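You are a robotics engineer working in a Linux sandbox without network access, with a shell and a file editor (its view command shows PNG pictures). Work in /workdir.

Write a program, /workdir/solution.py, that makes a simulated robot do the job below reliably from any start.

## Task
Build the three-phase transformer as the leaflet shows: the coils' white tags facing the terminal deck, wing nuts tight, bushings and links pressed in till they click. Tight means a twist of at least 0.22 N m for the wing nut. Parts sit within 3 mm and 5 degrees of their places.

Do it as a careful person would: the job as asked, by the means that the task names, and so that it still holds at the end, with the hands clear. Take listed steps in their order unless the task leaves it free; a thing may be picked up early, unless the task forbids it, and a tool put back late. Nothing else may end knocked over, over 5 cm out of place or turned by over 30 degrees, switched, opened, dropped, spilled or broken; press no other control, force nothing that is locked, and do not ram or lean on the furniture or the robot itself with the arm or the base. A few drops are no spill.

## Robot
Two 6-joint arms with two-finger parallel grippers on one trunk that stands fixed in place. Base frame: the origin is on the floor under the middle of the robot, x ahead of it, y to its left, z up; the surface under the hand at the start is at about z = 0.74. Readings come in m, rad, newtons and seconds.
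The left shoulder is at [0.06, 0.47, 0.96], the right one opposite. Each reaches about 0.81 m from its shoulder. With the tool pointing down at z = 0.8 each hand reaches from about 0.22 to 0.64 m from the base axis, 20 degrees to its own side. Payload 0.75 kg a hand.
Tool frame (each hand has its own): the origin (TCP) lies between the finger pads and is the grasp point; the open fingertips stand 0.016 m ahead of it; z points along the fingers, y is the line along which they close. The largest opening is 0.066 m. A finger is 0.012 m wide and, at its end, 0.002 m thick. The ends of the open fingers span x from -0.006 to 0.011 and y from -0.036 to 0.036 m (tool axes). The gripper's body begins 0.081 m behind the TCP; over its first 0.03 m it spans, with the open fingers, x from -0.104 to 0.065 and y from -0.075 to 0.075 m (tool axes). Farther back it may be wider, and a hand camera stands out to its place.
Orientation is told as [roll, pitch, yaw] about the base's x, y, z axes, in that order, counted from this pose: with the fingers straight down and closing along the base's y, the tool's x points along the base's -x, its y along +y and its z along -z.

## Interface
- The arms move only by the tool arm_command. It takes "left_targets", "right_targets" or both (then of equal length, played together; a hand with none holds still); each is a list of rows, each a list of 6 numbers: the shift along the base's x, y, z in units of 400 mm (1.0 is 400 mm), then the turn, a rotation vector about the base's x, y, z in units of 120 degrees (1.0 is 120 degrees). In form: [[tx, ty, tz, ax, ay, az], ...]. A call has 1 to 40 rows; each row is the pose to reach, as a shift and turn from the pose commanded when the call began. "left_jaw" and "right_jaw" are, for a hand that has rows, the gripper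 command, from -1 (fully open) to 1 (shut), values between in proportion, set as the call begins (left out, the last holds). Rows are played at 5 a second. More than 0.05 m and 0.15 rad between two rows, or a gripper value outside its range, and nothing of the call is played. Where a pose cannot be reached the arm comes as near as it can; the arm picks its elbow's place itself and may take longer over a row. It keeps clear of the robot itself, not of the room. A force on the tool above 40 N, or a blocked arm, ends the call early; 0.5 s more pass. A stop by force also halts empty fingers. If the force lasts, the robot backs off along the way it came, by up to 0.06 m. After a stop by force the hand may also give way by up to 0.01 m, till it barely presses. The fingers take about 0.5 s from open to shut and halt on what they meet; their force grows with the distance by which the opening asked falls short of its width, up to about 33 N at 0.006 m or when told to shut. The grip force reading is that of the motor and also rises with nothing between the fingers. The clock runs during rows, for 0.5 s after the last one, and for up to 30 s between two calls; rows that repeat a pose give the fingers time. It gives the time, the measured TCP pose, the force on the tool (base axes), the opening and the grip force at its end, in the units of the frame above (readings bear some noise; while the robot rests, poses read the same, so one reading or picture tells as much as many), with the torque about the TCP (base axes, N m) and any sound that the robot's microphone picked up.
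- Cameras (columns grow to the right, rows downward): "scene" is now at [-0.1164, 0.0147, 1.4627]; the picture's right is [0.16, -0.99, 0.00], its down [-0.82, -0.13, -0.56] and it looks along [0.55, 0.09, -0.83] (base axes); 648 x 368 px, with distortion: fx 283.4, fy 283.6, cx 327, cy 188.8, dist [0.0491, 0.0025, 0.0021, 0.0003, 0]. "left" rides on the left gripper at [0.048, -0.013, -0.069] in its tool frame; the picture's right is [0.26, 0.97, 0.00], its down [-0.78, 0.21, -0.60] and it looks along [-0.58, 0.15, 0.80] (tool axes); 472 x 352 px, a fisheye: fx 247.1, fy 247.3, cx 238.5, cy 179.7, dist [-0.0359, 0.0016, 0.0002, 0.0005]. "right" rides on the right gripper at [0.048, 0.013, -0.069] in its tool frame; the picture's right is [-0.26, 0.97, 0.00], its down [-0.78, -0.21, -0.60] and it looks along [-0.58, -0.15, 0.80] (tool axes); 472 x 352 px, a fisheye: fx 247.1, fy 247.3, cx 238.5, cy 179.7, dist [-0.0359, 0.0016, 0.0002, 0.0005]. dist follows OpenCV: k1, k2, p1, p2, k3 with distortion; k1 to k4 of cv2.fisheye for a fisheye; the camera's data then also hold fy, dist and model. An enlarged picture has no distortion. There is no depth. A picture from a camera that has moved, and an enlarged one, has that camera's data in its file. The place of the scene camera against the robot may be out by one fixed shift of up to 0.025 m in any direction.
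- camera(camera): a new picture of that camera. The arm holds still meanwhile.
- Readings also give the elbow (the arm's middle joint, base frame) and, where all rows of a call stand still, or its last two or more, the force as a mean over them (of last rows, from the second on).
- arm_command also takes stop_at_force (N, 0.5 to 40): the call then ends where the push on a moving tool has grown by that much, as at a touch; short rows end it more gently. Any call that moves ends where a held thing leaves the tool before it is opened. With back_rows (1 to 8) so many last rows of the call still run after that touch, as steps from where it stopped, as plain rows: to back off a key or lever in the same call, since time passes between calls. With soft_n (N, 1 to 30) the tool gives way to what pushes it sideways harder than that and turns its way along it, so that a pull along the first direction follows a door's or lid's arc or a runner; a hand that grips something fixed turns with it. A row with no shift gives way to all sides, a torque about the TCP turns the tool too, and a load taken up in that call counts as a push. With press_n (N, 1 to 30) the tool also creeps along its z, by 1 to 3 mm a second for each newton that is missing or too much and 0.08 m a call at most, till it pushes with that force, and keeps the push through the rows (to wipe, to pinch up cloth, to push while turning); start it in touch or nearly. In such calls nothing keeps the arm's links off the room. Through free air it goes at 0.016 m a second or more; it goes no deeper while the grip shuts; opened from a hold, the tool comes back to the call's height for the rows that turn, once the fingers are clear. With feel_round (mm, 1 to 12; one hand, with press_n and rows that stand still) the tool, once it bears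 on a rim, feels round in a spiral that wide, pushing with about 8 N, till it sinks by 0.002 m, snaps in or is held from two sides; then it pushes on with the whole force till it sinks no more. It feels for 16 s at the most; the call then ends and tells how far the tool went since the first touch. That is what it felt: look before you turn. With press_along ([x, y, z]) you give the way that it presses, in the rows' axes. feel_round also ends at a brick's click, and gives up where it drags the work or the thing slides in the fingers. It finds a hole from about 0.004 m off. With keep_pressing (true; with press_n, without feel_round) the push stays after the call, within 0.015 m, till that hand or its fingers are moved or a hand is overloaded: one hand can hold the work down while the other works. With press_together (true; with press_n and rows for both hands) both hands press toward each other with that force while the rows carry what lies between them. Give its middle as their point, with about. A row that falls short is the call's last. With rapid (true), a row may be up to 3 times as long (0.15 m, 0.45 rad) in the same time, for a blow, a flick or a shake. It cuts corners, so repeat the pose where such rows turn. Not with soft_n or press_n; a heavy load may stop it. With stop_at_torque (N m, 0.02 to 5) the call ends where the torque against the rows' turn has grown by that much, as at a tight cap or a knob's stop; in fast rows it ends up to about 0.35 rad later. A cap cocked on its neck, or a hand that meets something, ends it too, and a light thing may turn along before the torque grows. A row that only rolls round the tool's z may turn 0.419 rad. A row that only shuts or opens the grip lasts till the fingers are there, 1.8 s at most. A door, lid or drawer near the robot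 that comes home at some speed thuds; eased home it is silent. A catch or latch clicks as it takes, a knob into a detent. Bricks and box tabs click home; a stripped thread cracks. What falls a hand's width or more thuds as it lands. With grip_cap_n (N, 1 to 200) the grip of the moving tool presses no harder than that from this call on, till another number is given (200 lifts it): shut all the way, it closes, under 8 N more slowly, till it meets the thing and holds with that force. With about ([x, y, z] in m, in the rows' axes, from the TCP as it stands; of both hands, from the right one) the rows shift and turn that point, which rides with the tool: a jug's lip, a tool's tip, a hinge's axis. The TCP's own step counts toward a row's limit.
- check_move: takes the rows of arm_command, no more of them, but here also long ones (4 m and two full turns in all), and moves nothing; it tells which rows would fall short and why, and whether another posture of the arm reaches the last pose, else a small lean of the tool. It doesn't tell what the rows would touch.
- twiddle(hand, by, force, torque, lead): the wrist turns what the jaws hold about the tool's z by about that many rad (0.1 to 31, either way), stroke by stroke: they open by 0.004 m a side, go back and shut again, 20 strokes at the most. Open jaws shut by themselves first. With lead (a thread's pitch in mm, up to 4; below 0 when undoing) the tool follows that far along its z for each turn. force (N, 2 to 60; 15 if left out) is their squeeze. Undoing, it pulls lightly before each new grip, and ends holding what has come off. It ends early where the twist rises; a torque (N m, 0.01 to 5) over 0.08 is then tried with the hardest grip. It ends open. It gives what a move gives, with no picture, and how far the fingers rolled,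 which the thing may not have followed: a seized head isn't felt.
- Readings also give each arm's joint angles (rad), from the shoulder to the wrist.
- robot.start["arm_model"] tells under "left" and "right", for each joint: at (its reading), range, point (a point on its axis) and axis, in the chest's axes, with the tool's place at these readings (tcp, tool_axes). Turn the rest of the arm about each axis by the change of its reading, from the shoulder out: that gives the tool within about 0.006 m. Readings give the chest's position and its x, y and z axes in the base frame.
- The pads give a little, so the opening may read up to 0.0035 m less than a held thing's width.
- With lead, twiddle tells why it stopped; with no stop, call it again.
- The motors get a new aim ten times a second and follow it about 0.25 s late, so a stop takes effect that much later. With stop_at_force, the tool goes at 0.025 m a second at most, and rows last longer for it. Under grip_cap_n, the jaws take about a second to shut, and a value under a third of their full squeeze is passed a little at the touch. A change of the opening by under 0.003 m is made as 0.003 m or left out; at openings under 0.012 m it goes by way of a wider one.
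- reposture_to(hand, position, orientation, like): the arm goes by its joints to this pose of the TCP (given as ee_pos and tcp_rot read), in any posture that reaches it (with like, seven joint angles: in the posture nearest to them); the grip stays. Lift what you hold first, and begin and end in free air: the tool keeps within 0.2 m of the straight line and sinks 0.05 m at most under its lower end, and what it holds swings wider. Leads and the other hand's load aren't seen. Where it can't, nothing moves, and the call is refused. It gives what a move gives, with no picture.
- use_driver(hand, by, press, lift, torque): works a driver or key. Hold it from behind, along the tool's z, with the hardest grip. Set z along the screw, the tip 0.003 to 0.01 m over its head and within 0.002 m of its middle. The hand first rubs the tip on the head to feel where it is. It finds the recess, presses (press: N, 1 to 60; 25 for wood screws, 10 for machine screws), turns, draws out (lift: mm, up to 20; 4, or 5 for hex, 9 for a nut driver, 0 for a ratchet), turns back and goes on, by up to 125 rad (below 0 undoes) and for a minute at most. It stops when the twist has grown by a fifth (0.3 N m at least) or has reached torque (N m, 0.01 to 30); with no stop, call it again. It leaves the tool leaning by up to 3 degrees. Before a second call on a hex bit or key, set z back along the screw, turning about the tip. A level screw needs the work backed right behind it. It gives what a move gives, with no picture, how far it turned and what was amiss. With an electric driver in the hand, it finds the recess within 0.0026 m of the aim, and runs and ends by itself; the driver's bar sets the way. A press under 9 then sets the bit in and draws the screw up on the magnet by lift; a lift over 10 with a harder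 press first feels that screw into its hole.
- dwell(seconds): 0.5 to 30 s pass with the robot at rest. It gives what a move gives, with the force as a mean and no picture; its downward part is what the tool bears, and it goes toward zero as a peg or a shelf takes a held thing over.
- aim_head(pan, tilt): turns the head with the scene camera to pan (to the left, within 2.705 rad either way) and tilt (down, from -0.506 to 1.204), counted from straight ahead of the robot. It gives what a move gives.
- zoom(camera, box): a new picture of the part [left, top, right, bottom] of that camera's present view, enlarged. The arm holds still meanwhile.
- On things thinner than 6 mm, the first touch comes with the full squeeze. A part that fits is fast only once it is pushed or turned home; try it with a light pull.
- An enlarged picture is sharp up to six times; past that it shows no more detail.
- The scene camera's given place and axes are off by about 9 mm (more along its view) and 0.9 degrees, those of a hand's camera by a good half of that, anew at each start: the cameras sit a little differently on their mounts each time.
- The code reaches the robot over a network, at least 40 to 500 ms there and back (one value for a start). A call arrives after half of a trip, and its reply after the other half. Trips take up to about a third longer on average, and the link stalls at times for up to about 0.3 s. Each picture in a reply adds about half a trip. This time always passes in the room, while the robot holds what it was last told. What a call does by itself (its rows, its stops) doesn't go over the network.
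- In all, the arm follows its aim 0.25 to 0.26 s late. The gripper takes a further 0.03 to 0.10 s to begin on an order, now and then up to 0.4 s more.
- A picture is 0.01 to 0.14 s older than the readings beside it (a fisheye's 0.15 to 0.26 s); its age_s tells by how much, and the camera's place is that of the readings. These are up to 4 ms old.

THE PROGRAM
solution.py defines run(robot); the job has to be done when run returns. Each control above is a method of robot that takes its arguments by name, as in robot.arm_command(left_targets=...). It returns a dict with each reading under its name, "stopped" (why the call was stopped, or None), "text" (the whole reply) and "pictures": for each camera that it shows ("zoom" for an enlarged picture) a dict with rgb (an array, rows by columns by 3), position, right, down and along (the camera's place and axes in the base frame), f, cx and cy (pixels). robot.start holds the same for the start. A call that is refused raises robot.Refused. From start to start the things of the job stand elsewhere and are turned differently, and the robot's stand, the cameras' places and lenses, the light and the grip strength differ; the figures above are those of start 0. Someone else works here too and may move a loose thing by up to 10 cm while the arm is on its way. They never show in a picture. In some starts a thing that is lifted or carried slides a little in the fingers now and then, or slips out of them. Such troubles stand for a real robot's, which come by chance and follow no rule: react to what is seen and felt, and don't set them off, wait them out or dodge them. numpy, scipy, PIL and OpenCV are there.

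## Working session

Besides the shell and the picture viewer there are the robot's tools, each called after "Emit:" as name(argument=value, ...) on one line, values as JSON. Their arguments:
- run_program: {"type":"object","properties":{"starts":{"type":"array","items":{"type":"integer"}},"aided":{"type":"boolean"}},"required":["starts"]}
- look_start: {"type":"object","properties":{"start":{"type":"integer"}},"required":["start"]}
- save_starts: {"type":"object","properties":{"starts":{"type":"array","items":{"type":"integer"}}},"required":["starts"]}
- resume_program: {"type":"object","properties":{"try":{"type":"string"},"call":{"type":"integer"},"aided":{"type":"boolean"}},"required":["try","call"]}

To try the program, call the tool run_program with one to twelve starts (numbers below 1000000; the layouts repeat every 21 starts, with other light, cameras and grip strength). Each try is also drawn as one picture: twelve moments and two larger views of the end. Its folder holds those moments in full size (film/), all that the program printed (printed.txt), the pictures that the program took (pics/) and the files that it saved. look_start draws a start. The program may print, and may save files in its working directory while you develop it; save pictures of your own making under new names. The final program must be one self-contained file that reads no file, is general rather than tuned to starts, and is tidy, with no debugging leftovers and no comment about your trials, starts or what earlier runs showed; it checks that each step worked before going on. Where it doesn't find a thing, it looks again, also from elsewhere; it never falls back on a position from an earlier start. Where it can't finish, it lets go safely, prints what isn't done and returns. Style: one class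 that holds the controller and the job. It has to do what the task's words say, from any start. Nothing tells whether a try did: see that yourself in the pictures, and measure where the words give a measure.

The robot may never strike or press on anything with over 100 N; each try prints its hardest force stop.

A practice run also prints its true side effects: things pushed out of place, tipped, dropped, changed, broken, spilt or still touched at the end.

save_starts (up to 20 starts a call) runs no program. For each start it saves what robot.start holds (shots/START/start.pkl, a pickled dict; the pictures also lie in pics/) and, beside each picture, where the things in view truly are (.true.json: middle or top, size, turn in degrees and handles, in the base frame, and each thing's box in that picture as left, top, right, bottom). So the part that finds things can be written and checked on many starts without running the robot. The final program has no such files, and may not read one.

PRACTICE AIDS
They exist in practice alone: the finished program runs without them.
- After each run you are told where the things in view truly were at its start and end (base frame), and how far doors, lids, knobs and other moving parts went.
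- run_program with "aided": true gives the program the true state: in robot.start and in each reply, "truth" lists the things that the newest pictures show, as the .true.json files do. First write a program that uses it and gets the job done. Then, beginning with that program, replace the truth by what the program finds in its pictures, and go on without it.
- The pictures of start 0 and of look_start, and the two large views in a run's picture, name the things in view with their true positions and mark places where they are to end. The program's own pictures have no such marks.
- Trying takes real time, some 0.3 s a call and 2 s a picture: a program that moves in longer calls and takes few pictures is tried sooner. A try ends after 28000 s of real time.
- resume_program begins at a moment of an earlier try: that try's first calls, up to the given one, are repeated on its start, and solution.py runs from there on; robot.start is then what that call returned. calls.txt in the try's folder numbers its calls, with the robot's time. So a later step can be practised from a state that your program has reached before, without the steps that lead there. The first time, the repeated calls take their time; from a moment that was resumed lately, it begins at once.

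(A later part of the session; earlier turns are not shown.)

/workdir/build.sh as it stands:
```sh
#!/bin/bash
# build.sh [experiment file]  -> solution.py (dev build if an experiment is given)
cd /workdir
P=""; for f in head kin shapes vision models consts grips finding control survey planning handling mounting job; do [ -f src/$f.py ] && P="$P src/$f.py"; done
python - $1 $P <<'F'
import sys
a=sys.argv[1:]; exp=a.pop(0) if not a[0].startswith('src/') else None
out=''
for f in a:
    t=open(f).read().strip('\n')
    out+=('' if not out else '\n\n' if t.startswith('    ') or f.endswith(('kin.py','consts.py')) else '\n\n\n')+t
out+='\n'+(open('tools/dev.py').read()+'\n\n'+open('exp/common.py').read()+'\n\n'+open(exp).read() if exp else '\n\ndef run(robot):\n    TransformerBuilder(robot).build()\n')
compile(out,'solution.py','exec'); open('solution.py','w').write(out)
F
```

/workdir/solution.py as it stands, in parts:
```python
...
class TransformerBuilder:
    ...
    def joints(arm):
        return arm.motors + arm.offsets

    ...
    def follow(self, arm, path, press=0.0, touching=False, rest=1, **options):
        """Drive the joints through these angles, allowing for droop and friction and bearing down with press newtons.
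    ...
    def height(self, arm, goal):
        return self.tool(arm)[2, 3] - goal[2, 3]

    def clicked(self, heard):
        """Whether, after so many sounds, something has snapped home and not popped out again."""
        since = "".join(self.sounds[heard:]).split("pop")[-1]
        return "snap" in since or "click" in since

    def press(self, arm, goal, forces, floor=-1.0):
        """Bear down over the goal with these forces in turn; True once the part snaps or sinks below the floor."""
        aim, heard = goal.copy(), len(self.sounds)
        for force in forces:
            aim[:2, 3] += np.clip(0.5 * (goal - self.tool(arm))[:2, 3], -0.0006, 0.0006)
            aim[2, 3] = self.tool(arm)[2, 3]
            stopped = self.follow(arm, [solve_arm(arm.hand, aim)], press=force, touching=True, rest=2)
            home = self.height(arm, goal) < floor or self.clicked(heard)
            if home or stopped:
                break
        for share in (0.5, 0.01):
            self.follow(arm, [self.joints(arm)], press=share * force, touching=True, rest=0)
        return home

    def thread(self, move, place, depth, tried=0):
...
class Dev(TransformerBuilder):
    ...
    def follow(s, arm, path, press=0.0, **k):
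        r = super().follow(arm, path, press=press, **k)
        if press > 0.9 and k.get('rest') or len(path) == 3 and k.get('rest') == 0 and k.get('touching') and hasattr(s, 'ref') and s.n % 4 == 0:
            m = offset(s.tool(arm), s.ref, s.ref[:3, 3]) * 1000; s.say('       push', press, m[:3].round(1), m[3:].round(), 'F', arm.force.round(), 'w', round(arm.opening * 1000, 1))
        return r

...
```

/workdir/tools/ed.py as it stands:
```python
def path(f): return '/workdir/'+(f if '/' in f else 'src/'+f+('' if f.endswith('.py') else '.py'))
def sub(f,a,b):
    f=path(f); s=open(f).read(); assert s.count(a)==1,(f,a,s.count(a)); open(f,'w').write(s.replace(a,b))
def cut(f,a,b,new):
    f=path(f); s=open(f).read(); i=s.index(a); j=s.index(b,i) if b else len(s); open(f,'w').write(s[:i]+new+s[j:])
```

```bash
cd /workdir && cat src/grips.py | cut -c1-200
```

```text
# ---------------------------------------------------------------- grips and seats

WIDEST = 0.066
HAND_CAMERA = np.array([0.048, 0.0, -0.069])


def pinches(width, point, depth, yaws=(0,), cost=0.0):
    """Tool poses in a part's frame that close on it across the yaw, with the pads that deep over the point (mm)."""
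    pad = pose(np.array([-2.5, 0, -depth]) * MM)
    return [(pose(np.array(point) * MM, aimed(yaw, tilt)) @ pad, width * MM, cost)
            for yaw in yaws for tilt in np.radians(np.arange(-175, 180, 10))]


@cache
def grips_of(kind):
    """The ways to hold a part that keep the rest of the gripper off it."""
    quarter, all_round = (np.pi / 2,), np.arange(24) * np.pi / 12
    found = {"ring": lambda: pinches(56, (0, 0, 9), 11),
             "inner": lambda: pinches(39, (0, 0, 54), 10) + pinches(39, (0, 0, 32), 9, cost=0.3),
             "yoke": lambda: pinches(24, (0, 0, 13), 9),
             "nut": lambda: pinches(36, (0, 0, 15), 12, quarter),
             "bushing": lambda: pinches(25.6, (0, 0, 27), 11),
             "link": lambda: pinches(36, (0, 0, 16), 13, quarter)}.get(
        kind, lambda: pinches(58, (0, 0, 47), 11, all_round))()
    usable = []
    for tool, width, cost in found:
        points, margins = gripper_skin("right", int(min(width / MM + 8, 66)))
        if clearance(apply(tool, points), margins, [(SHAPES[kind], pose())]) > 0:
            overhead = max(1 - np.linalg.norm(apply(tool, HAND_CAMERA)[:2]) / 0.04, 0)
            usable.append((tool, width, cost + overhead * (kind in ("nut", "bushing", "link"))))
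    tools, widths, costs = map(np.array, zip(*usable))
    return SimpleNamespace(tools=tools, widths=widths, costs=costs)


@cache
def hooks_of(kind):
    """Tool poses in a hollow part's frame that put both fingertips, or the upper one, down its bore."""
    found, top = [], SHAPES[kind].corners[:, 2].max()
    hands = [(0, 8, 0), (np.pi, 8, 0)] + [(side * np.pi / 2, opening, side * (opening / 2 + 1))
                                          for side in (1, -1) for opening in (32, 40, 50)]
    for tilt, (roll, opening, tip), ahead in product(np.radians(np.arange(0, 70, 5)), hands, (-10, -5, 0, 7, 14)):
        points, margins = gripper_skin("right", opening)
        for depth in (14, 10, 7, 4):
            tool = (pose((ahead * MM, 0, top - depth * MM), aimed(0, tilt) @ spin(2, roll))
                    @ pose(np.array([-2.5, -tip, -16]) * MM))
            if clearance(apply(tool, points), margins, [(SHAPES[kind], pose())]) > 0.0002:
                found.append((tool, opening * MM, 0.15 * (14 - depth)))
                break
    tools, widths, costs = map(np.array, zip(*found))
    return SimpleNamespace(tools=tools, widths=widths, costs=costs)


@cache
def skin_of(kind, spacing=0.008):
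    return skin(SHAPES[kind].solids, spacing)


def rough_pinches(tools, part, span):
    """Centre these tool poses on what lies within span of them; returns them, the widths and how unsure each hold is."""
    middle, points = middle_of(part), apply(part.where, skin_of(part.kind, 0.0015 + 0.025 * SHAPES[part.kind].reach))
    points = points[np.linalg.norm((points - middle)[:, :2], axis=1) < 0.045]
    local = (points - tools[:, None, :3, 3]).astype(np.float32) @ tools[:, :3, :3].astype(np.float32)
    back = 0.016 - local[..., 2]
    inside = np.minimum(back, 0.005 + 0.3 * back - np.abs(local[..., 0] - 0.0025))
    inside[(back > 0.036) | (np.abs(local[..., 1]) > span)] = -1
    reaches, slopes, touches = [], [], []
    for side in (1, -1):
        rim, pad, core = (np.where(inside > margin, side * local[..., 1] - 0.095 * back, -1)
                          for margin in (-0.0015, 0.0, 0.003))
        near = pad > pad.max(1, keepdims=True) - 0.0007
        reaches.append(pad.max(1))
        slopes.append((rim.max(1) - core.max(1)) / 0.0045)
        touches.append((local * near[..., None]).sum(1) / near.sum(1, keepdims=True))
    widths, slope = reaches[0] + reaches[1], np.maximum(*slopes)
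    skew = np.linalg.norm((touches[0] - touches[1])[:, ::2], axis=1) / np.maximum(widths, 0.005)
    held = (tools @ pose((touches[0] + touches[1]) / 2))[:, :3, 3]
    lever = np.linalg.norm((held - middle)[:, :2], axis=1) * WEIGHTS.get(part.kind, 0.5)
    sound = (widths > 0.005) & (widths < 0.0595) & (slope < 0.7) & (skew < 1.1) & (lever < 0.06)
    return (tools @ pose(np.outer(reaches[0] - reaches[1], Y) / 2), widths,
            np.where(sound, 2 * sum(slopes) + 2 * skew + 25 * lever, np.inf))


def seat(kind, x, y, z, entry, yaw=None, releases=((0, 0),)):
    """A part's place on the base and the height of what it is threaded over (mm).

    It may be let go in any of the listed ways: so many mm short of its place and leaning by so many degrees.
    """
    where = pose(np.array([x, y, z]) * MM, spin(2, yaw or 0.0))
    ways = [SimpleNamespace(where=nudged(where, np.radians([0, 0, 0, 0, -lean, 0]), apply(where, 0.003 * Z)),
                            gap=gap * MM, lean=lean, cost=0.06 * gap + 0.4 * lean + 3 * (lean > 0)) for gap, lean in releases]
    mouth = z + 64 if kind in COILS else LIMB_TOP if kind in ("ring", "inner") else entry
    return SimpleNamespace(kind=kind, where=where, rise=(entry - z) * MM, mouth=(mouth - z) * MM, releases=ways,
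                           copies=np.array(ROUND) if yaw is None else KIT[kind].copies,
                           fast=kind not in ("nut", "bushing", "link"))


def seats_in_order():
    limbs = [(0, LIMB_TOP), (PITCH, STUD_TOP), (-PITCH, STUD_TOP)]
    slides = [(gap, 0) for gap in (0, 15, 30, 45, 60)]
    return ([seat("ring", 0, y, LIMB_FOOT, top, None, slides) for y, top in limbs]
            + [seat("inner", 0, y, LIMB_FOOT + 11, top, None, slides[:4]) for y, top in limbs]
            + [seat(kind, 0, y, LIMB_FOOT + 11, top, np.pi, slides[:4]) for kind, (y, top) in zip(COILS, limbs)]
            + [seat("yoke", 0, 0, LIMB_TOP, STUD_TOP, np.pi / 2, [(0, 0), (19, 5), (22, 10), (24, 15), (25, 20)])]
            + [seat("nut", 0, y, LIMB_TOP + 21, STUD_TOP) for y in (PITCH, -PITCH)]
            + [seat("bushing", PIN_X, y, DECK, PIN_TOP) for y in (0, PITCH, -PITCH)]
            + [seat("link", SOCKET_X, y, SOCKET_TOP, SOCKET_TOP + 8.3, np.pi / 2) for y in (34, -34)])
```

```bash
cd /workdir/runs && grep -h "INSPECT link\|INSPECT bushing" 02[567]*/say.txt 031*/say.txt | cut -c1-170 | awk '{$1="";$2="";$3="";print}' | sort | head -70; sed -n 98,101p ../tools/dev.py
```

```text
   INSPECT bushing False 0.54 [-0.1 0.1 1.6] [0.2 1.2 0. ] [('TRUE', [556, -62, 790], -171.0, 0)]
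   INSPECT bushing False 0.54 [-0.3 0.1 1.8] [0.2 1.2 0. ] [('TRUE', [556, -62, 790], -171.0, 0)]
   INSPECT bushing False 0.56 [-0.3 -0.2 2. ] [-0. 0.8 -0. ] [('TRUE', [506, 20, 790], -169.0, 0)]
   INSPECT bushing False 0.56 [-0.3 -0.2 2. ] [-0. 0.8 0. ] [('TRUE', [506, 20, 790], -169.0, 0)]
   INSPECT bushing True 0.5 [-0.2 0. 0.1] [-0. 0.9 -0. ] [('TRUE', [506, -12, 789], 166.0, 0)]
   INSPECT bushing True 0.5 [-0.2 0.1 0.1] [0. 1. 0.] [('TRUE', [506, -12, 789], 167.0, 0)]
   INSPECT bushing True 0.5 [-0.2 0.1 0.2] [-0.1 1. -0. ] [('TRUE', [506, -12, 789], 166.0, 0)]
   INSPECT bushing True 0.51 [-0.2 0. 0.1] [-0.1 0.9 0. ] [('TRUE', [506, -12, 789], 166.0, 0)]
   INSPECT bushing True 0.51 [-0.2 0.1 0.1] [0. 1. 0.] [('TRUE', [506, -12, 789], 167.0, 0)]
   INSPECT bushing True 0.51 [-0.2 0.1 0.2] [-0.1 1. -0. ] [('TRUE', [506, -12, 789], 166.0, 0)]
   INSPECT bushing True 0.52 [-0.2 0.1 0.1] [0.1 0.9 0. ] [('TRUE', [506, -80, 789], 167.0, 0)]
   INSPECT bushing True 0.53 [-0.1 0.3 0. ] [0.2 1. 0. ] [('TRUE', [506, -148, 789], -98.0, 0)]
   INSPECT bushing True 0.53 [-0.2 -0. 0.7] [ 0.4 1.2 -0. ] [('TRUE', [506, -112, 789], 126.0, 0)]
   INSPECT bushing True 0.53 [-0.2 0. 0.5] [0.5 1. 0. ] [('TRUE', [506, -180, 789], 122.0, 0)]
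   INSPECT bushing True 0.53 [-0.2 0.2 0.2] [0.2 0.9 0. ] [('TRUE', [506, -80, 789], 165.0, 0)]
   INSPECT bushing True 0.53 [-0.4 0.1 0.5] [0.2 1.2 0. ] [('TRUE', [556, -98, 789], -150.0, 0)]
   INSPECT bushing True 0.53 [-0.4 0.4 0.7] [0.2 1. 0. ] [('TRUE', [506, -148, 789], 135.0, 0)]
   INSPECT bushing True 0.54 [-0.1 0.2 0.3] [0.1 1. 0. ] [('TRUE', [506, -80, 789], 167.0, 0)]
   INSPECT bushing True 0.54 [-0.1 0.3 0. ] [0.2 1.1 0. ] [('TRUE', [506, -148, 789], -98.0, 0)]
   INSPECT bushing True 0.54 [-0.1 0.3 0.1] [0.2 1. 0. ] [('TRUE', [506, -148, 789], 158.0, 0)]
   INSPECT bushing True 0.54 [-0.1 0.3 0.1] [0.2 1. 0. ] [('TRUE', [506, -148, 789], 158.0, 0)]
   INSPECT bushing True 0.54 [-0.2 -0. 0.7] [ 0.4 1.1 -0. ] [('TRUE', [506, -112, 789], 126.0, 0)]
   INSPECT bushing True 0.54 [-0.2 -0.1 0.3] [-0. 1.3 0. ] [('TRUE', [556, 38, 789], -175.0, 0)]
   INSPECT bushing True 0.54 [-0.2 -0.1 0.3] [0.2 1.3 0. ] [('TRUE', [556, -62, 789], -155.0, 0)]
   INSPECT bushing True 0.54 [-0.2 0. 0.4] [ 0.1 1.1 -0. ] [('TRUE', [556, -30, 789], -132.0, 0)]
   INSPECT bushing True 0.54 [-0.2 0.1 0.1] [0.2 0.9 0. ] [('TRUE', [506, -80, 789], 167.0, 0)]
   INSPECT bushing True 0.54 [-0.3 0.4 0.6] [0.2 0.9 0. ] [('TRUE', [506, -148, 789], 135.0, 0)]
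   INSPECT bushing True 0.55 [-0.1 0.2 0.3] [0.2 0.9 0. ] [('TRUE', [506, -80, 789], 167.0, 0)]
   INSPECT bushing True 0.55 [-0.2 -0.1 0.2] [ 0.3 1.3 -0. ] [('TRUE', [556, -62, 789], 165.0, 0)]
   INSPECT bushing True 0.55 [-0.2 -0.1 0.3] [ 0.2 1.2 -0. ] [('TRUE', [556, -62, 789], -155.0, 0)]
   INSPECT bushing True 0.55 [-0.2 -0.1 0.3] [-0.1 1.3 0. ] [('TRUE', [556, 38, 789], -175.0, 0)]
   INSPECT bushing True 0.55 [-0.2 0.1 0.3] [ 0.3 1.2 -0. ] [('TRUE', [506, -148, 789], -179.0, 0)]
   INSPECT bushing True 0.55 [-0.2 0.1 0.3] [ 0.6 1.1 -0. ] [('TRUE', [506, -248, 789], -90.0, 0)]
   INSPECT bushing True 0.55 [-0.2 0.1 0.3] [0.2 1.1 0. ] [('TRUE', [506, -80, 789], 151.0, 0)]
   INSPECT bushing True 0.55 [-0.2 0.2 0.2] [0.2 0.9 0. ] [('TRUE', [506, -80, 789], 165.0, 0)]
   INSPECT bushing True 0.56 [-0.1 -0.1 0.5] [0. 1.1 0. ] [('TRUE', [506, 20, 789], -164.0, 0)]
   INSPECT bushing True 0.56 [-0.2 -0.1 0.3] [0.3 1.3 0. ] [('TRUE', [556, -62, 789], 165.0, 0)]
   INSPECT bushing True 0.56 [-0.2 -0.1 0.4] [0.2 1. 0. ] [('TRUE', [506, -48, 789], -179.0, 0)]
   INSPECT bushing True 0.56 [-0.2 0.1 0.5] [0.1 1. 0. ] [('TRUE', [506, -48, 789], 135.0, 0)]
   INSPECT bushing True 0.57 [-0.1 -0.2 0.7] [-0.1 1. 0. ] [('TRUE', [506, 88, 789], -148.0, 0)]
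   INSPECT bushing True 0.57 [-0.2 -0. 0.3] [ 0.3 1.2 -0. ] [('TRUE', [556, -130, 789], 151.0, 0)]
   INSPECT bushing True 0.57 [-0.2 0. 0.3] [-0. 1. 0.] [('TRUE', [506, 20, 789], -170.0, 0)]
   INSPECT bushing True 0.57 [-0.2 0. 0.4] [0.2 1. 0. ] [('TRUE', [506, -48, 789], -179.0, 0)]
   INSPECT bushing True 0.57 [-0.2 0. 0.6] [-0. 1.1 0. ] [('TRUE', [506, -12, 789], -179.0, 0)]
   INSPECT bushing True 0.57 [-0.4 0.1 0.5] [ 0.2 1.2 -0. ] [('TRUE', [556, -98, 789], -150.0, 0)]
   INSPECT bushing True 0.57 [-0.4 0.1 0.7] [0. 1. 0.] [('TRUE', [506, -48, 789], 135.0, 0)]
   INSPECT bushing True 0.57 [-0.4 0.1 0.8] [ 0.3 1.2 -0. ] [('TRUE', [556, -130, 789], 151.0, 0)]
   INSPECT bushing True 0.58 [-0.1 -0.3 0.7] [-0.2 1. 0. ] [('TRUE', [506, 88, 789], -148.0, 0)]
   INSPECT bushing True 0.58 [-0.2 0. 0.4] [-0.3 1.1 0. ] [('TRUE', [506, 120, 789], -150.0, 0)]
   INSPECT bushing True 0.58 [-0.2 0. 0.6] [-0. 1. 0.] [('TRUE', [506, -12, 789], -179.0, 0)]
   INSPECT bushing True 0.58 [-0.2 0.1 0.3] [-0.3 1.1 -0. ] [('TRUE', [506, 52, 789], 4.0, 0)]
   INSPECT bushing True 0.58 [-0.2 0.1 0.3] [-0.3 1.1 -0. ] [('TRUE', [506, 52, 789], 4.0, 0)]
   INSPECT bushing True 0.58 [-0.2 0.1 0.3] [0.3 1.1 0. ] [('TRUE', [506, -148, 789], -179.0, 0)]
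   INSPECT bushing True 0.58 [-0.2 0.1 0.6] [-0. 1. 0.] [('TRUE', [506, 20, 789], -166.0, 0)]
   INSPECT bushing True 0.58 [-0.2 0.2 0.6] [0.1 1.1 0. ] [('TRUE', [506, -48, 789], -179.0, 0)]
   INSPECT bushing True 0.58 [-0.2 0.2 0.6] [0.2 1. 0. ] [('TRUE', [506, -48, 789], -179.0, 0)]
   INSPECT bushing True 0.58 [-0.2 0.3 0.4] [0.2 1.1 0. ] [('TRUE', [506, -48, 789], 178.0, 0)]
   INSPECT bushing True 0.58 [-0.3 0.2 0.6] [-0. 1. 0.] [('TRUE', [506, -48, 789], 172.0, 0)]
   INSPECT bushing True 0.58 [-0.4 -0. 0.9] [-0.1 1. -0. ] [('TRUE', [506, 88, 789], -150.0, 0)]
   INSPECT bushing True 0.58 [-0.4 -0.1 0.6] [-0.2 1.1 0. ] [('TRUE', [506, 88, 789], -165.0, 0)]
   INSPECT bushing True 0.59 [-0.2 -0. 0.5] [0.5 1. 0. ] [('TRUE', [506, -180, 789], 122.0, 0)]
   INSPECT bushing True 0.59 [-0.2 0.1 0.3] [ 0.5 1.3 -0. ] [('TRUE', [556, -198, 789], -91.0, 0)]
   INSPECT bushing True 0.59 [-0.2 0.3 0.4] [0.2 1.1 0. ] [('TRUE', [506, -48, 789], 178.0, 0)]
   INSPECT bushing True 0.59 [-0.3 0.2 0.7] [-0. 0.9 0. ] [('TRUE', [506, -48, 789], 172.0, 0)]
   INSPECT bushing True 0.59 [-0.4 -0. 0.9] [-0.1 1. -0. ] [('TRUE', [506, 88, 789], -150.0, 0)]
   INSPECT bushing True 0.59 [-0.4 -0.2 0.6] [-0.2 1.1 -0. ] [('TRUE', [506, 88, 789], -165.0, 0)]
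   INSPECT bushing True 0.59 [-0.4 0.2 0.8] [-0. 1. 0.] [('TRUE', [506, 20, 789], -164.0, 0)]
   INSPECT bushing True 0.6 [-0.2 -0.1 0.2] [-0.1 1.1 -0. ] [('TRUE', [556, 38, 789], -164.0, 0)]
   INSPECT bushing True 0.6 [-0.2 -0.1 0.2] [-0.2 1. -0. ] [('TRUE', [556, 38, 789], -164.0, 0)]
   INSPECT bushing True 0.6 [-0.2 0. 0.3] [-0.1 1. 0. ] [('TRUE', [506, 20, 789], -167.0, 0)]
    def true_of(s, kind, near):
        T = [t for t in getattr(s, 'truth', []) if dict(green='green outer', yellow='yellow outer', red='red outer').get(kind, kind) in t['name'] and np.linalg.norm(np.array(t['centre']) - near) < 0.03]
        return [('TRUE', [round(c * 1000) for c in t['centre']], t['yaw'], t.get('tilt')) for t in T]
```

```bash
cd /workdir/runs && grep -h "INSPECT link True" 027*/say.txt 031*/say.txt | cut -c1-170 | awk '{$1="";$2="";$3="";print}' | awk 'NR%3==0' | head -10
```

```text
   INSPECT link True 0.61 [-0.2 0.1 -0.2] [-0.2 -1.6 1.1] [('TRUE', [472, -46, 780], 91.0, 0)]
   INSPECT link True 0.63 [-0.2 0.1 -0.5] [-1.1 -0.2 0.1] []
   INSPECT link True 0.66 [-0.2 -0.3 -0.1] [-1.9 -1.8 -0.8] [('TRUE', [472, 4, 780], 91.0, 0)]
   INSPECT link True 0.62 [-0.2 0.2 -0.5] [-0.7 -1. -0. ] []
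   INSPECT link True 0.62 [-0.2 0. 0. ] [ 0.9 -0.8 0.3] []
   INSPECT link True 0.66 [-0. 0. -0.5] [-0.2 0. -0.2] []
   INSPECT link True 0.65 [-0.2 -0.1 -0.3] [ 0.4 -0.5 1. ] [('TRUE', [472, 54, 780], 90.0, 0)]
   INSPECT link True 0.63 [ 0. 0. -0.6] [-0.3 0.1 0.5] []
   INSPECT link True 0.66 [-0.2 -0. -0.1] [-0.2 -1.6 0.8] []
   INSPECT link True 0.64 [-0.2 0.2 -0.1] [ 0.1 -1. 0.4] [('TRUE', [472, -14, 780], 90.0, 0)]
```

```bash
cd /workdir/tools && cat > e_.py <<'EOF'
from ed import *
sub('mounting', """            self.follow(arm, [self.joints(arm)], press=share * force, touching=True, rest=0)
        return home
""", """            self.follow(arm, [self.joints(arm)], press=share * force, touching=True, rest=0)
        return home or self.height(arm, goal) < floor or self.clicked(heard)
""")
EOF
python e_.py && cd .. && ./build.sh exp/full.py && cp -r src src_ctx11 && cat exp/full.py && wc -l solution.py && cat tools/rep.py
```

```text
def experiment(s):
    s.build()
2406 solution.py
"""rep.py run-number [starts]: compact report"""
import sys,glob,re
for d in sorted(glob.glob(f'/workdir/runs/{int(sys.argv[1]):03d}_start*'),key=lambda d:int(d.split('start')[1])):
    if len(sys.argv)>2 and d.split('start')[1] not in sys.argv[2:]: continue
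    try: L=open(d+'/say.txt').read().split('\n')
    except FileNotFoundError: continue
    out=[]
    for l in L:
        m=re.match(r'\[(\d+) v(-?\d+) (\d+)s\] (.*)',l)
        if not m:
            if l.strip(): out.append('\n'+l[:150])
            continue
        n,v,t,x=m.groups()
        if x.startswith('MOVE'): w=x.split(); out.append({'rough':'R','slide':'S','relay':'v','seat':''}[w[3]]+(w[1][:3] if w[3]!='relay' else ''))
        elif x.startswith('INSPECT'): out.append('ok' if ' True ' in x else f'\n  <{n} v{v} {x[:130]}>')
        elif x.startswith(('TROUBLE','GAVE','CRASH','SEARCH')) or (x.startswith('SURVEY') and '[]' not in x): out.append(f'\n  <{n} v{v} {x[:110]}>')
        elif 'robot:' in x and 'snap' not in x and 'torque' not in x: out.append(f'[{n}:'+re.sub(r'stopped in row \d+ \(\w+ hand\): |the commanded.*','',x.split("['")[1] if "['" in x else x)[:48]+']')
        elif x.startswith('real'): out.append(f'| {t}s {x}')
    print(d.split('/')[-1],' '.join(out))
```

Emit:
run_program(starts=[10,11,12,13,25,21])

```text
start 10: the program ran to its end; ended at 2326 s after 1179 calls; force stops 0; side effects: none; picture: runs/032_start10/film.png
truly, at the start (base frame, m): end ring middle [0.333, 0.005, 0.745], turned -159.0 degrees; inner coil middle [0.437, 0.356, 0.772], turned 116.0 degrees; yellow outer coil middle [0.504, 0.224, 0.768], turned 5.0 degrees; end ring middle [0.31, 0.108, 0.745], turned 101.0 degrees; inner coil middle [0.578, 0.242, 0.772], turned -100.0 degrees; green outer coil middle [0.659, 0.268, 0.768], turned 115.0 degrees; end ring middle [0.588, 0.11, 0.745], turned -167.0 degrees; inner coil middle [0.574, 0.321, 0.772], turned -41.0 degrees; red outer coil middle [0.313, 0.304, 0.768], turned 111.0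 degrees; top yoke middle [0.626, -0.291, 0.75], turned -111.0 degrees; plug-in bushing middle [0.36, -0.144, 0.753], turned -49.0 degrees; plug-in bushing middle [0.461, -0.272, 0.753], turned 99.0 degrees; plug-in bushing middle [0.738, -0.348, 0.753], turned 110.0 degrees; wing nut middle [0.522, -0.419, 0.748], turned -26.0 degrees; star link middle [0.531, -0.255, 0.747], turned -68.0 degrees; wing nut middle [0.378, -0.075, 0.748], turned -11.0 degrees
truly, at the end (base frame, m): end ring middle [0.57, -0.08, 0.779], turned -145.0 degrees; inner coil middle [0.57, -0.012, 0.817], turned -124.0 degrees; yellow outer coil middle [0.57, -0.011, 0.813], turned -92.0 degrees; end ring middle [0.57, -0.012, 0.779], turned -49.0 degrees; inner coil middle [0.569, -0.148, 0.817], turned -146.0 degrees; green outer coil middle [0.57, -0.079, 0.813], turned -90.0 degrees; end ring middle [0.57, -0.148, 0.779], turned -61.0 degrees; inner coil middle [0.57, -0.08, 0.817], turned 156.0 degrees; red outer coil middle [0.568, -0.148, 0.813], turned -89.0 degrees; top yoke middle [0.569, -0.081, 0.862], turned -90.0 degrees; plug-in bushing middle [0.506, -0.08, 0.789], turned 135.0 degrees; plug-in bushing middle [0.506, -0.012, 0.789], turned -164.0 degrees; plug-in bushing middle [0.506, -0.148, 0.789], turned 177.0 degrees; wing nut middle [0.57, -0.012, 0.884], turned 107.0 degrees; star link middle [0.472, -0.046, 0.78], turned 89.0 degrees; wing nut middle [0.57, -0.148, 0.884], turned -177.0 degrees
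green: the part slipped out of the fingers
green: the part does not sit right
The transformer is built.

start 11: the program ran to its end; ended at 1806 s after 974 calls; force stops 0; side effects: none; picture: runs/032_start11/film.png
truly, at the start (base frame, m): end ring middle [0.54, 0.207, 0.745], turned -93.0 degrees; inner coil middle [0.351, 0.1, 0.772], turned 173.0 degrees; yellow outer coil middle [0.632, 0.209, 0.768], turned -176.0 degrees; end ring middle [0.702, 0.351, 0.745], turned -131.0 degrees; inner coil middle [0.341, -0.014, 0.772], turned -80.0 degrees; green outer coil middle [0.589, 0.409, 0.768], turned 89.0 degrees; end ring middle [0.273, 0.185, 0.745], turned -171.0 degrees; inner coil middle [0.418, 0.49, 0.772], turned 98.0 degrees; red outer coil middle [0.465, 0.336, 0.768], turned -51.0 degrees; top yoke middle [0.314, -0.293, 0.75], turned -97.0 degrees; plug-in bushing middle [0.55, -0.239, 0.753], turned 126.0 degrees; plug-in bushing middle [0.48, -0.177, 0.753], turned 80.0 degrees; plug-in bushing middle [0.49, -0.436, 0.753], turned 176.0 degrees; wing nut middle [0.621, 0.037, 0.748], turned 56.0 degrees; star link middle [0.419, 0.049, 0.747], turned 114.0 degrees; wing nut middle [0.388, -0.262, 0.748], turned -93.0 degrees
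truly, at the end (base frame, m): end ring middle [0.57, -0.048, 0.779], turned -58.0 degrees; inner coil middle [0.571, 0.088, 0.817], turned -55.0 degrees; yellow outer coil middle [0.571, 0.089, 0.813], turned -89.0 degrees; end ring middle [0.57, 0.088, 0.779], turned 124.0 degrees; inner coil middle [0.57, -0.049, 0.817], turned 173.0 degrees; green outer coil middle [0.569, 0.019, 0.813], turned -90.0 degrees; end ring middle [0.57, 0.02, 0.779], turned -16.0 degrees; inner coil middle [0.569, 0.019, 0.817], turned -119.0 degrees; red outer coil middle [0.569, -0.05, 0.813], turned -90.0 degrees; top yoke middle [0.57, 0.019, 0.862], turned 90.0 degrees; plug-in bushing middle [0.506, 0.088, 0.789], turned -158.0 degrees; plug-in bushing middle [0.506, -0.048, 0.789], turned 166.0 degrees; plug-in bushing middle [0.506, 0.02, 0.789], turned 14.0 degrees; wing nut middle [0.621, 0.037, 0.748], turned 56.0 degrees; star link middle [0.472, -0.014, 0.78], turned 90.0 degrees; wing nut middle [0.57, 0.088, 0.884], turned 107.0 degrees
nut: no part is within reach
nut: no part is within reach
nut: no part is within reach
nut: no part is within reach
bushing: the part does not go in
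Not done: nut

start 12: the program ran to its end; ended at 2138 s after 1182 calls; force stops 1, the hardest at 40 N; side effects: none; picture: runs/032_start12/film.png
truly, at the start (base frame, m): end ring middle [0.321, 0.141, 0.745], turned -18.0 degrees; inner coil middle [0.469, 0.218, 0.772], turned 12.0 degrees; yellow outer coil middle [0.554, 0.287, 0.768], turned -21.0 degrees; end ring middle [0.567, 0.168, 0.745], turned -120.0 degrees; inner coil middle [0.363, 0.045, 0.772], turned -56.0 degrees; green outer coil middle [0.493, 0.467, 0.768], turned -20.0 degrees; end ring middle [0.687, 0.305, 0.745], turned 55.0 degrees; inner coil middle [0.316, 0.24, 0.772], turned 33.0 degrees; red outer coil middle [0.617, 0.495, 0.768], turned 159.0 degrees; top yoke middle [0.618, -0.325, 0.75], turned -30.0 degrees; plug-in bushing middle [0.337, -0.326, 0.753], turned 32.0 degrees; plug-in bushing middle [0.618, -0.18, 0.753], turned -175.0 degrees; plug-in bushing middle [0.364, -0.477, 0.753], turned -62.0 degrees; wing nut middle [0.466, -0.353, 0.748], turned -119.0 degrees; star link middle [0.43, -0.205, 0.751], turned -171.0 degrees; wing nut middle [0.368, -0.151, 0.748], turned 73.0 degrees
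truly, at the end (base frame, m): end ring middle [0.57, 0.02, 0.779], turned 163.0 degrees; inner coil middle [0.569, 0.088, 0.817], turned 131.0 degrees; yellow outer coil middle [0.57, 0.088, 0.813], turned -90.0 degrees; end ring middle [0.57, -0.048, 0.779], turned 178.0 degrees; inner coil middle [0.57, -0.048, 0.817], turned -41.0 degrees; green outer coil middle [0.571, 0.02, 0.813], turned -89.0 degrees; end ring middle [0.57, 0.088, 0.779], turned 26.0 degrees; inner coil middle [0.571, 0.02, 0.817], turned -117.0 degrees; red outer coil middle [0.571, -0.047, 0.813], turned -92.0 degrees; top yoke middle [0.57, 0.02, 0.862], turned 90.0 degrees; plug-in bushing middle [0.506, 0.088, 0.789], turned -137.0 degrees; plug-in bushing middle [0.506, -0.048, 0.789], turned -177.0 degrees; plug-in bushing middle [0.506, 0.02, 0.789], turned 164.0 degrees; wing nut middle [0.57, -0.048, 0.884], turned 100.0 degrees; star link middle [0.472, 0.054, 0.78], turned 90.0 degrees; wing nut middle [0.57, 0.088, 0.884], turned 109.0 degrees
yoke: the part does not sit right in the fingers
The transformer is built.

start 13: the program ran to its end; ended at 2087 s after 1161 calls; force stops 0; side effects: none; picture: runs/032_start13/film.png
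truly, at the start (base frame, m): end ring middle [0.374, -0.046, 0.745], turned 47.0 degrees; inner coil middle [0.757, 0.387, 0.772], turned -14.0 degrees; yellow outer coil middle [0.637, 0.115, 0.768], turned 59.0 degrees; end ring middle [0.403, 0.251, 0.745], turned 70.0 degrees; inner coil middle [0.385, 0.131, 0.772], turned 132.0 degrees; green outer coil middle [0.538, 0.282, 0.768], turned -164.0 degrees; end ring middle [0.407, 0.443, 0.745], turned -165.0 degrees; inner coil middle [0.359, 0.356, 0.772], turned 10.0 degrees; red outer coil middle [0.642, -0.007, 0.768], turned 68.0 degrees; top yoke middle [0.607, -0.222, 0.75], turned -93.0 degrees; plug-in bushing middle [0.57, -0.361, 0.753], turned 63.0 degrees; plug-in bushing middle [0.63, -0.077, 0.753], turned -24.0 degrees; plug-in bushing middle [0.405, -0.161, 0.753], turned -10.0 degrees; wing nut middle [0.696, -0.243, 0.748], turned -90.0 degrees; star link middle [0.57, -0.481, 0.747], turned -110.0 degrees; wing nut middle [0.34, -0.422, 0.748], turned -48.0 degrees
truly, at the end (base frame, m): end ring middle [0.57, -0.048, 0.779], turned 167.0 degrees; inner coil middle [0.57, -0.048, 0.817], turned -50.0 degrees; yellow outer coil middle [0.571, 0.088, 0.813], turned -90.0 degrees; end ring middle [0.57, 0.088, 0.779], turned 155.0 degrees; inner coil middle [0.57, 0.088, 0.817], turned -3.0 degrees; green outer coil middle [0.571, 0.019, 0.813], turned -90.0 degrees; end ring middle [0.57, 0.02, 0.779], turned -57.0 degrees; inner coil middle [0.57, 0.019, 0.817], turned 171.0 degrees; red outer coil middle [0.57, -0.049, 0.813], turned -92.0 degrees; top yoke middle [0.569, 0.021, 0.862], turned -90.0 degrees; plug-in bushing middle [0.506, 0.088, 0.789], turned -136.0 degrees;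 plug-in bushing middle [0.506, 0.02, 0.789], turned -129.0 degrees; plug-in bushing middle [0.506, -0.048, 0.789], turned 151.0 degrees; wing nut middle [0.57, 0.088, 0.884], turned 138.0 degrees; star link middle [0.472, 0.054, 0.78], turned 91.0 degrees; wing nut middle [0.57, -0.048, 0.884], turned 176.0 degrees
The transformer is built.

start 25: the program ran to its end; ended at 2594 s after 1439 calls; force stops 0; side effects: none; picture: runs/032_start25/film.png
truly, at the start (base frame, m): end ring middle [0.44, 0.094, 0.745], turned -150.0 degrees; inner coil middle [0.453, -0.081, 0.772], turned 79.0 degrees; yellow outer coil middle [0.673, 0.218, 0.768], turned -146.0 degrees; end ring middle [0.315, 0.119, 0.745], turned 127.0 degrees; inner coil middle [0.452, 0.333, 0.772], turned -89.0 degrees; green outer coil middle [0.588, 0.452, 0.768], turned -163.0 degrees; end ring middle [0.571, 0.243, 0.745], turned -138.0 degrees; inner coil middle [0.528, 0.146, 0.772], turned -151.0 degrees; red outer coil middle [0.447, -0.003, 0.768], turned 103.0 degrees; top yoke middle [0.694, -0.216, 0.75], turned 100.0 degrees; plug-in bushing middle [0.527, -0.257, 0.753], turned 136.0 degrees; plug-in bushing middle [0.547, -0.499, 0.753], turned 86.0 degrees; plug-in bushing middle [0.475, -0.181, 0.753], turned -65.0 degrees; wing nut middle [0.615, -0.324, 0.748], turned -141.0 degrees; star link middle [0.458, -0.438, 0.747], turned 19.0 degrees; wing nut middle [0.403, -0.307, 0.748], turned 117.0 degrees
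truly, at the end (base frame, m): end ring middle [0.621, -0.098, 0.779], turned -91.0 degrees; inner coil middle [0.621, -0.03, 0.817], turned -56.0 degrees; yellow outer coil middle [0.621, 0.036, 0.813], turned -91.0 degrees; end ring middle [0.62, -0.03, 0.779], turned 37.0 degrees; inner coil middle [0.62, 0.037, 0.817], turned 11.0 degrees; green outer coil middle [0.621, -0.029, 0.813], turned -89.0 degrees; end ring middle [0.62, 0.039, 0.779], turned -93.0 degrees; inner coil middle [0.62, -0.098, 0.817], turned -136.0 degrees; red outer coil middle [0.619, -0.098, 0.813], turned -90.0 degrees; top yoke middle [0.62, -0.03, 0.862], turned -90.0 degrees; plug-in bushing middle [0.556, 0.038, 0.789], turned -172.0 degrees; plug-in bushing middle [0.556, -0.03, 0.789], turned -179.0 degrees; plug-in bushing middle [0.556, -0.098, 0.789], turned 164.0 degrees; wing nut middle [0.62, -0.098, 0.884], turned 97.0 degrees; star link middle [0.522, 0.004, 0.78], turned 91.0 degrees; wing nut middle [0.62, 0.038, 0.884], turned 152.0 degrees
The transformer is built.

start 21: the program ran to its end; ended at 2609 s after 1261 calls; force stops 0; side effects: none; picture: runs/032_start21/film.png
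truly, at the start (base frame, m): end ring middle [0.421, 0.236, 0.745], turned 22.0 degrees; inner coil middle [0.503, 0.188, 0.772], turned 63.0 degrees; yellow outer coil middle [0.601, 0.123, 0.768], turned -165.0 degrees; end ring middle [0.351, 0.111, 0.745], turned 70.0 degrees; inner coil middle [0.625, 0.268, 0.772], turned 170.0 degrees; green outer coil middle [0.544, 0.402, 0.768], turned -27.0 degrees; end ring middle [0.505, 0.278, 0.745], turned -84.0 degrees; inner coil middle [0.452, 0.415, 0.772], turned -179.0 degrees; red outer coil middle [0.641, -0.012, 0.768], turned 44.0 degrees; top yoke middle [0.526, -0.48, 0.75], turned 83.0 degrees; plug-in bushing middle [0.629, -0.204, 0.753], turned -85.0 degrees; plug-in bushing middle [0.537, -0.317, 0.753], turned 82.0 degrees; plug-in bushing middle [0.37, -0.125, 0.753], turned 18.0 degrees; wing nut middle [0.623, -0.274, 0.748], turned -82.0 degrees; star link middle [0.598, -0.411, 0.747], turned -17.0 degrees; wing nut middle [0.362, -0.442, 0.748], turned -126.0 degrees
truly, at the end (base frame, m): end ring middle [0.57, -0.012, 0.779], turned 97.0 degrees; inner coil middle [0.569, -0.081, 0.817], turned 79.0 degrees; yellow outer coil middle [0.568, -0.012, 0.813], turned -91.0 degrees; end ring middle [0.569, -0.08, 0.779], turned -39.0 degrees; inner coil middle [0.57, -0.148, 0.817], turned 143.0 degrees; green outer coil middle [0.569, -0.08, 0.813], turned -91.0 degrees; end ring middle [0.57, -0.148, 0.779], turned 172.0 degrees; inner coil middle [0.569, -0.012, 0.817], turned -12.0 degrees; red outer coil middle [0.57, -0.147, 0.813], turned -90.0 degrees; top yoke middle [0.569, -0.08, 0.862], turned 90.0 degrees; plug-in bushing middle [0.506, -0.148, 0.789], turned -172.0 degrees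; plug-in bushing middle [0.506, -0.08, 0.789], turned 167.0 degrees; plug-in bushing middle [0.506, -0.012, 0.789], turned 166.0 degrees; wing nut middle [0.57, -0.012, 0.884], turned 101.0 degrees; star link middle [0.472, -0.046, 0.78], turned 91.0 degrees; wing nut middle [0.57, -0.148, 0.884], turned -178.0 degrees
The transformer is built.
```

```bash
cd /workdir; python tools/rep.py 32 | cut -c1-330; grep -n "nut" runs/032_start11/say.txt | head -30 | cut -c1-200
```

```text
032_start10 rin ok rin ok v rin ok v inn ok inn 
  <195 v62 TROUBLE look round inner> inn ok v inn ok v [267:the held thing left the tool; ] 
  <267 v85 TROUBLE green: the part slipped out of the fingers> v gre 
  <321 v105 INSPECT green False 0.73 [ 0.2 -0.1  0.2] [ 0.2  0.3 -4.4] []> 
  <321 v105 TROUBLE green: the part does not sit right> 
  <330 v114 INSPECT green False 0.73 [ 0.2 -0.1  0.2] [ 0.2  0.3 -4.4] []> gre ok yel ok v red ok ok ok ok Syok Syok yok ok nut [549:the held thing left the tool; ] ok nut ok bus ok bus ok Rbus bus ok v lin ok v lin ok ok ok ok ok ok ok ok ok 
  <1179 v265 TROUBLE The transformer is built.> | 2318s real 2060
032_start11 rin ok rin ok rin ok inn ok inn ok inn ok gre 
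  <209 v66 TROUBLE look round green> v gre ok yel ok v red ok ok ok ok v yok ok nut ok 
  <619 v144 TROUBLE nut: no part is within reach> 
  <627 v152 TROUBLE nut: no part is within reach> 
  <635 v160 TROUBLE nut: no part is within reach> 
  <643 v168 TROUBLE nut: no part is within reach> 
  <651 v176 GAVE UP nut dev: enough tries> bus 
  <756 v197 TROUBLE bushing: the part does not go in> bus ok bus ok bus ok lin ok v lin ok ok ok ok ok ok ok ok ok 
  <974 v254 TROUBLE Not done: nut> | 1798s real 1644
032_start12 
  <60 v25 SURVEY missing ['rest']> rin ok rin ok v rin ok inn ok inn ok inn ok gre ok yel ok v red ok ok ok ok Syok yok 
  <381 v108 TROUBLE yoke: the part does not sit right in the fingers> 
  <401 v119 SURVEY missing ['rest']> yok ok nut [489:the held thing left the tool; ] [537:the force on the tool passed its limit at 40 N (] ok nut ok bus ok bus ok v bus ok lin ok lin lin ok ok ok ok ok ok ok ok ok 
  <1182 v240 TROUBLE The transformer is built.> | 2131s real 1873
032_start13 
  <59 v25 SURVEY missing ['bushing']> 
  <62 v26 SEARCH 1 missing []> Rbus 
  <78 v31 TROUBLE look round bushing> Sred 
  <105 v35 TROUBLE look round red> Sred rin ok rin ok rin ok inn ok inn ok inn ok gre ok Syel yel ok Rred red ok ok ok ok Syok yok ok nut ok nut ok bus ok bus ok bus ok lin ok lin ok ok ok ok ok ok ok ok ok 
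  <1161 v224 TROUBLE The transformer is built.> | 2081s real 2006
032_start21 Sred Sred Sred Sred Sred Sred Sred rin ok rin ok v rin ok v inn ok inn ok v inn ok v gre ok yel ok Sred 
  <496 v129 TROUBLE look round red> Rred red ok ok ok ok yok ok nut [664:the held thing left the tool; ] [784:the held thing left the tool; ] [816:the held thing left the tool; ] ok nut ok bus ok bus ok v bus ok lin ok lin ok ok ok ok ok ok ok ok ok 
  <1261 v264 TROUBLE The transformer is built.> | 2600s real 2378
032_start25 rin ok rin ok rin ok inn ok inn ok v inn ok gre ok yel ok v red ok ok ok ok Syok Syok Syok Syok Syok Syok Syok yok ok nut ok nut ok bus ok bus ok bus ok lin ok v lin ok ok ok ok ok ok ok ok ok 
  <1439 v273 TROUBLE The transformer is built.> | 2586s real 2252
273:[392 v122 839s] MOVE nut right seat d0 L0 3.2 [ 391. -256.  748.] h-1t25 h30t65F [570.  95. 873.] w36 a0 M6.2/12.2
274:[395 v123 848s]    part nut 0.85/106 [ 2.5 -0.8  0.4] [-0.3 -0.7 -1.2]
276:[397 v124 850s]    part nut 0.84/106 [ 0.2 -0.   0.1] [0.1 0.  0.2]
302:[426 v129 896s] checkpoint nut on
305:[432 v130 919s]     nut True 0.85 yaw 118 z 5.2 []
310:[442 v131 937s]     nut True 0.87 yaw 164 z 4.6 []
314:[450 v132 953s]     nut True 0.79 yaw 66 z 3.9 []
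320:[461 v133 974s]     nut True 0.74 yaw 99 z 3.6 []
324:[470 v134 993s]     nut True 0.62 yaw 95 z 3.0 []
329:[480 v135 1013s]     nut True 0.75 yaw 103 z 2.3 []
334:[497 v136 1040s]     nut True 0.68 yaw 93 z 2.0 []
338:[513 v137 1067s]     nut True 0.68 yaw 99 z 1.4 []
342:[529 v138 1094s]     nut True 0.65 yaw 95 z 1.1 []
348:[547 v139 1123s]     nut True 0.64 yaw 98 z 0.4 []
352:[563 v140 1150s]     nut True 0.66 yaw 97 z -0.0 []
358:[581 v141 1179s]     nut True 0.65 yaw 98 z -0.5 []
364:[599 v142 1208s]     nut True 0.66 yaw 95 z -1.0 []
368:[616 v143 1235s]     nut True 0.78 yaw 108 z -1.4 []
370:[619 v144 1244s] INSPECT nut True 0.83 [ 0.1 -0.2  0.3] [  0.7   0.4 107.2] []
371:[619 v144 1244s] TROUBLE nut: no part is within reach
373:[627 v152 1244s] TROUBLE nut: no part is within reach
375:[635 v160 1244s] TROUBLE nut: no part is within reach
377:[643 v168 1244s] TROUBLE nut: no part is within reach
379:[651 v176 1244s] GAVE UP nut dev: enough tries
667:[974 v254 1798s] TROUBLE Not done: nut
```

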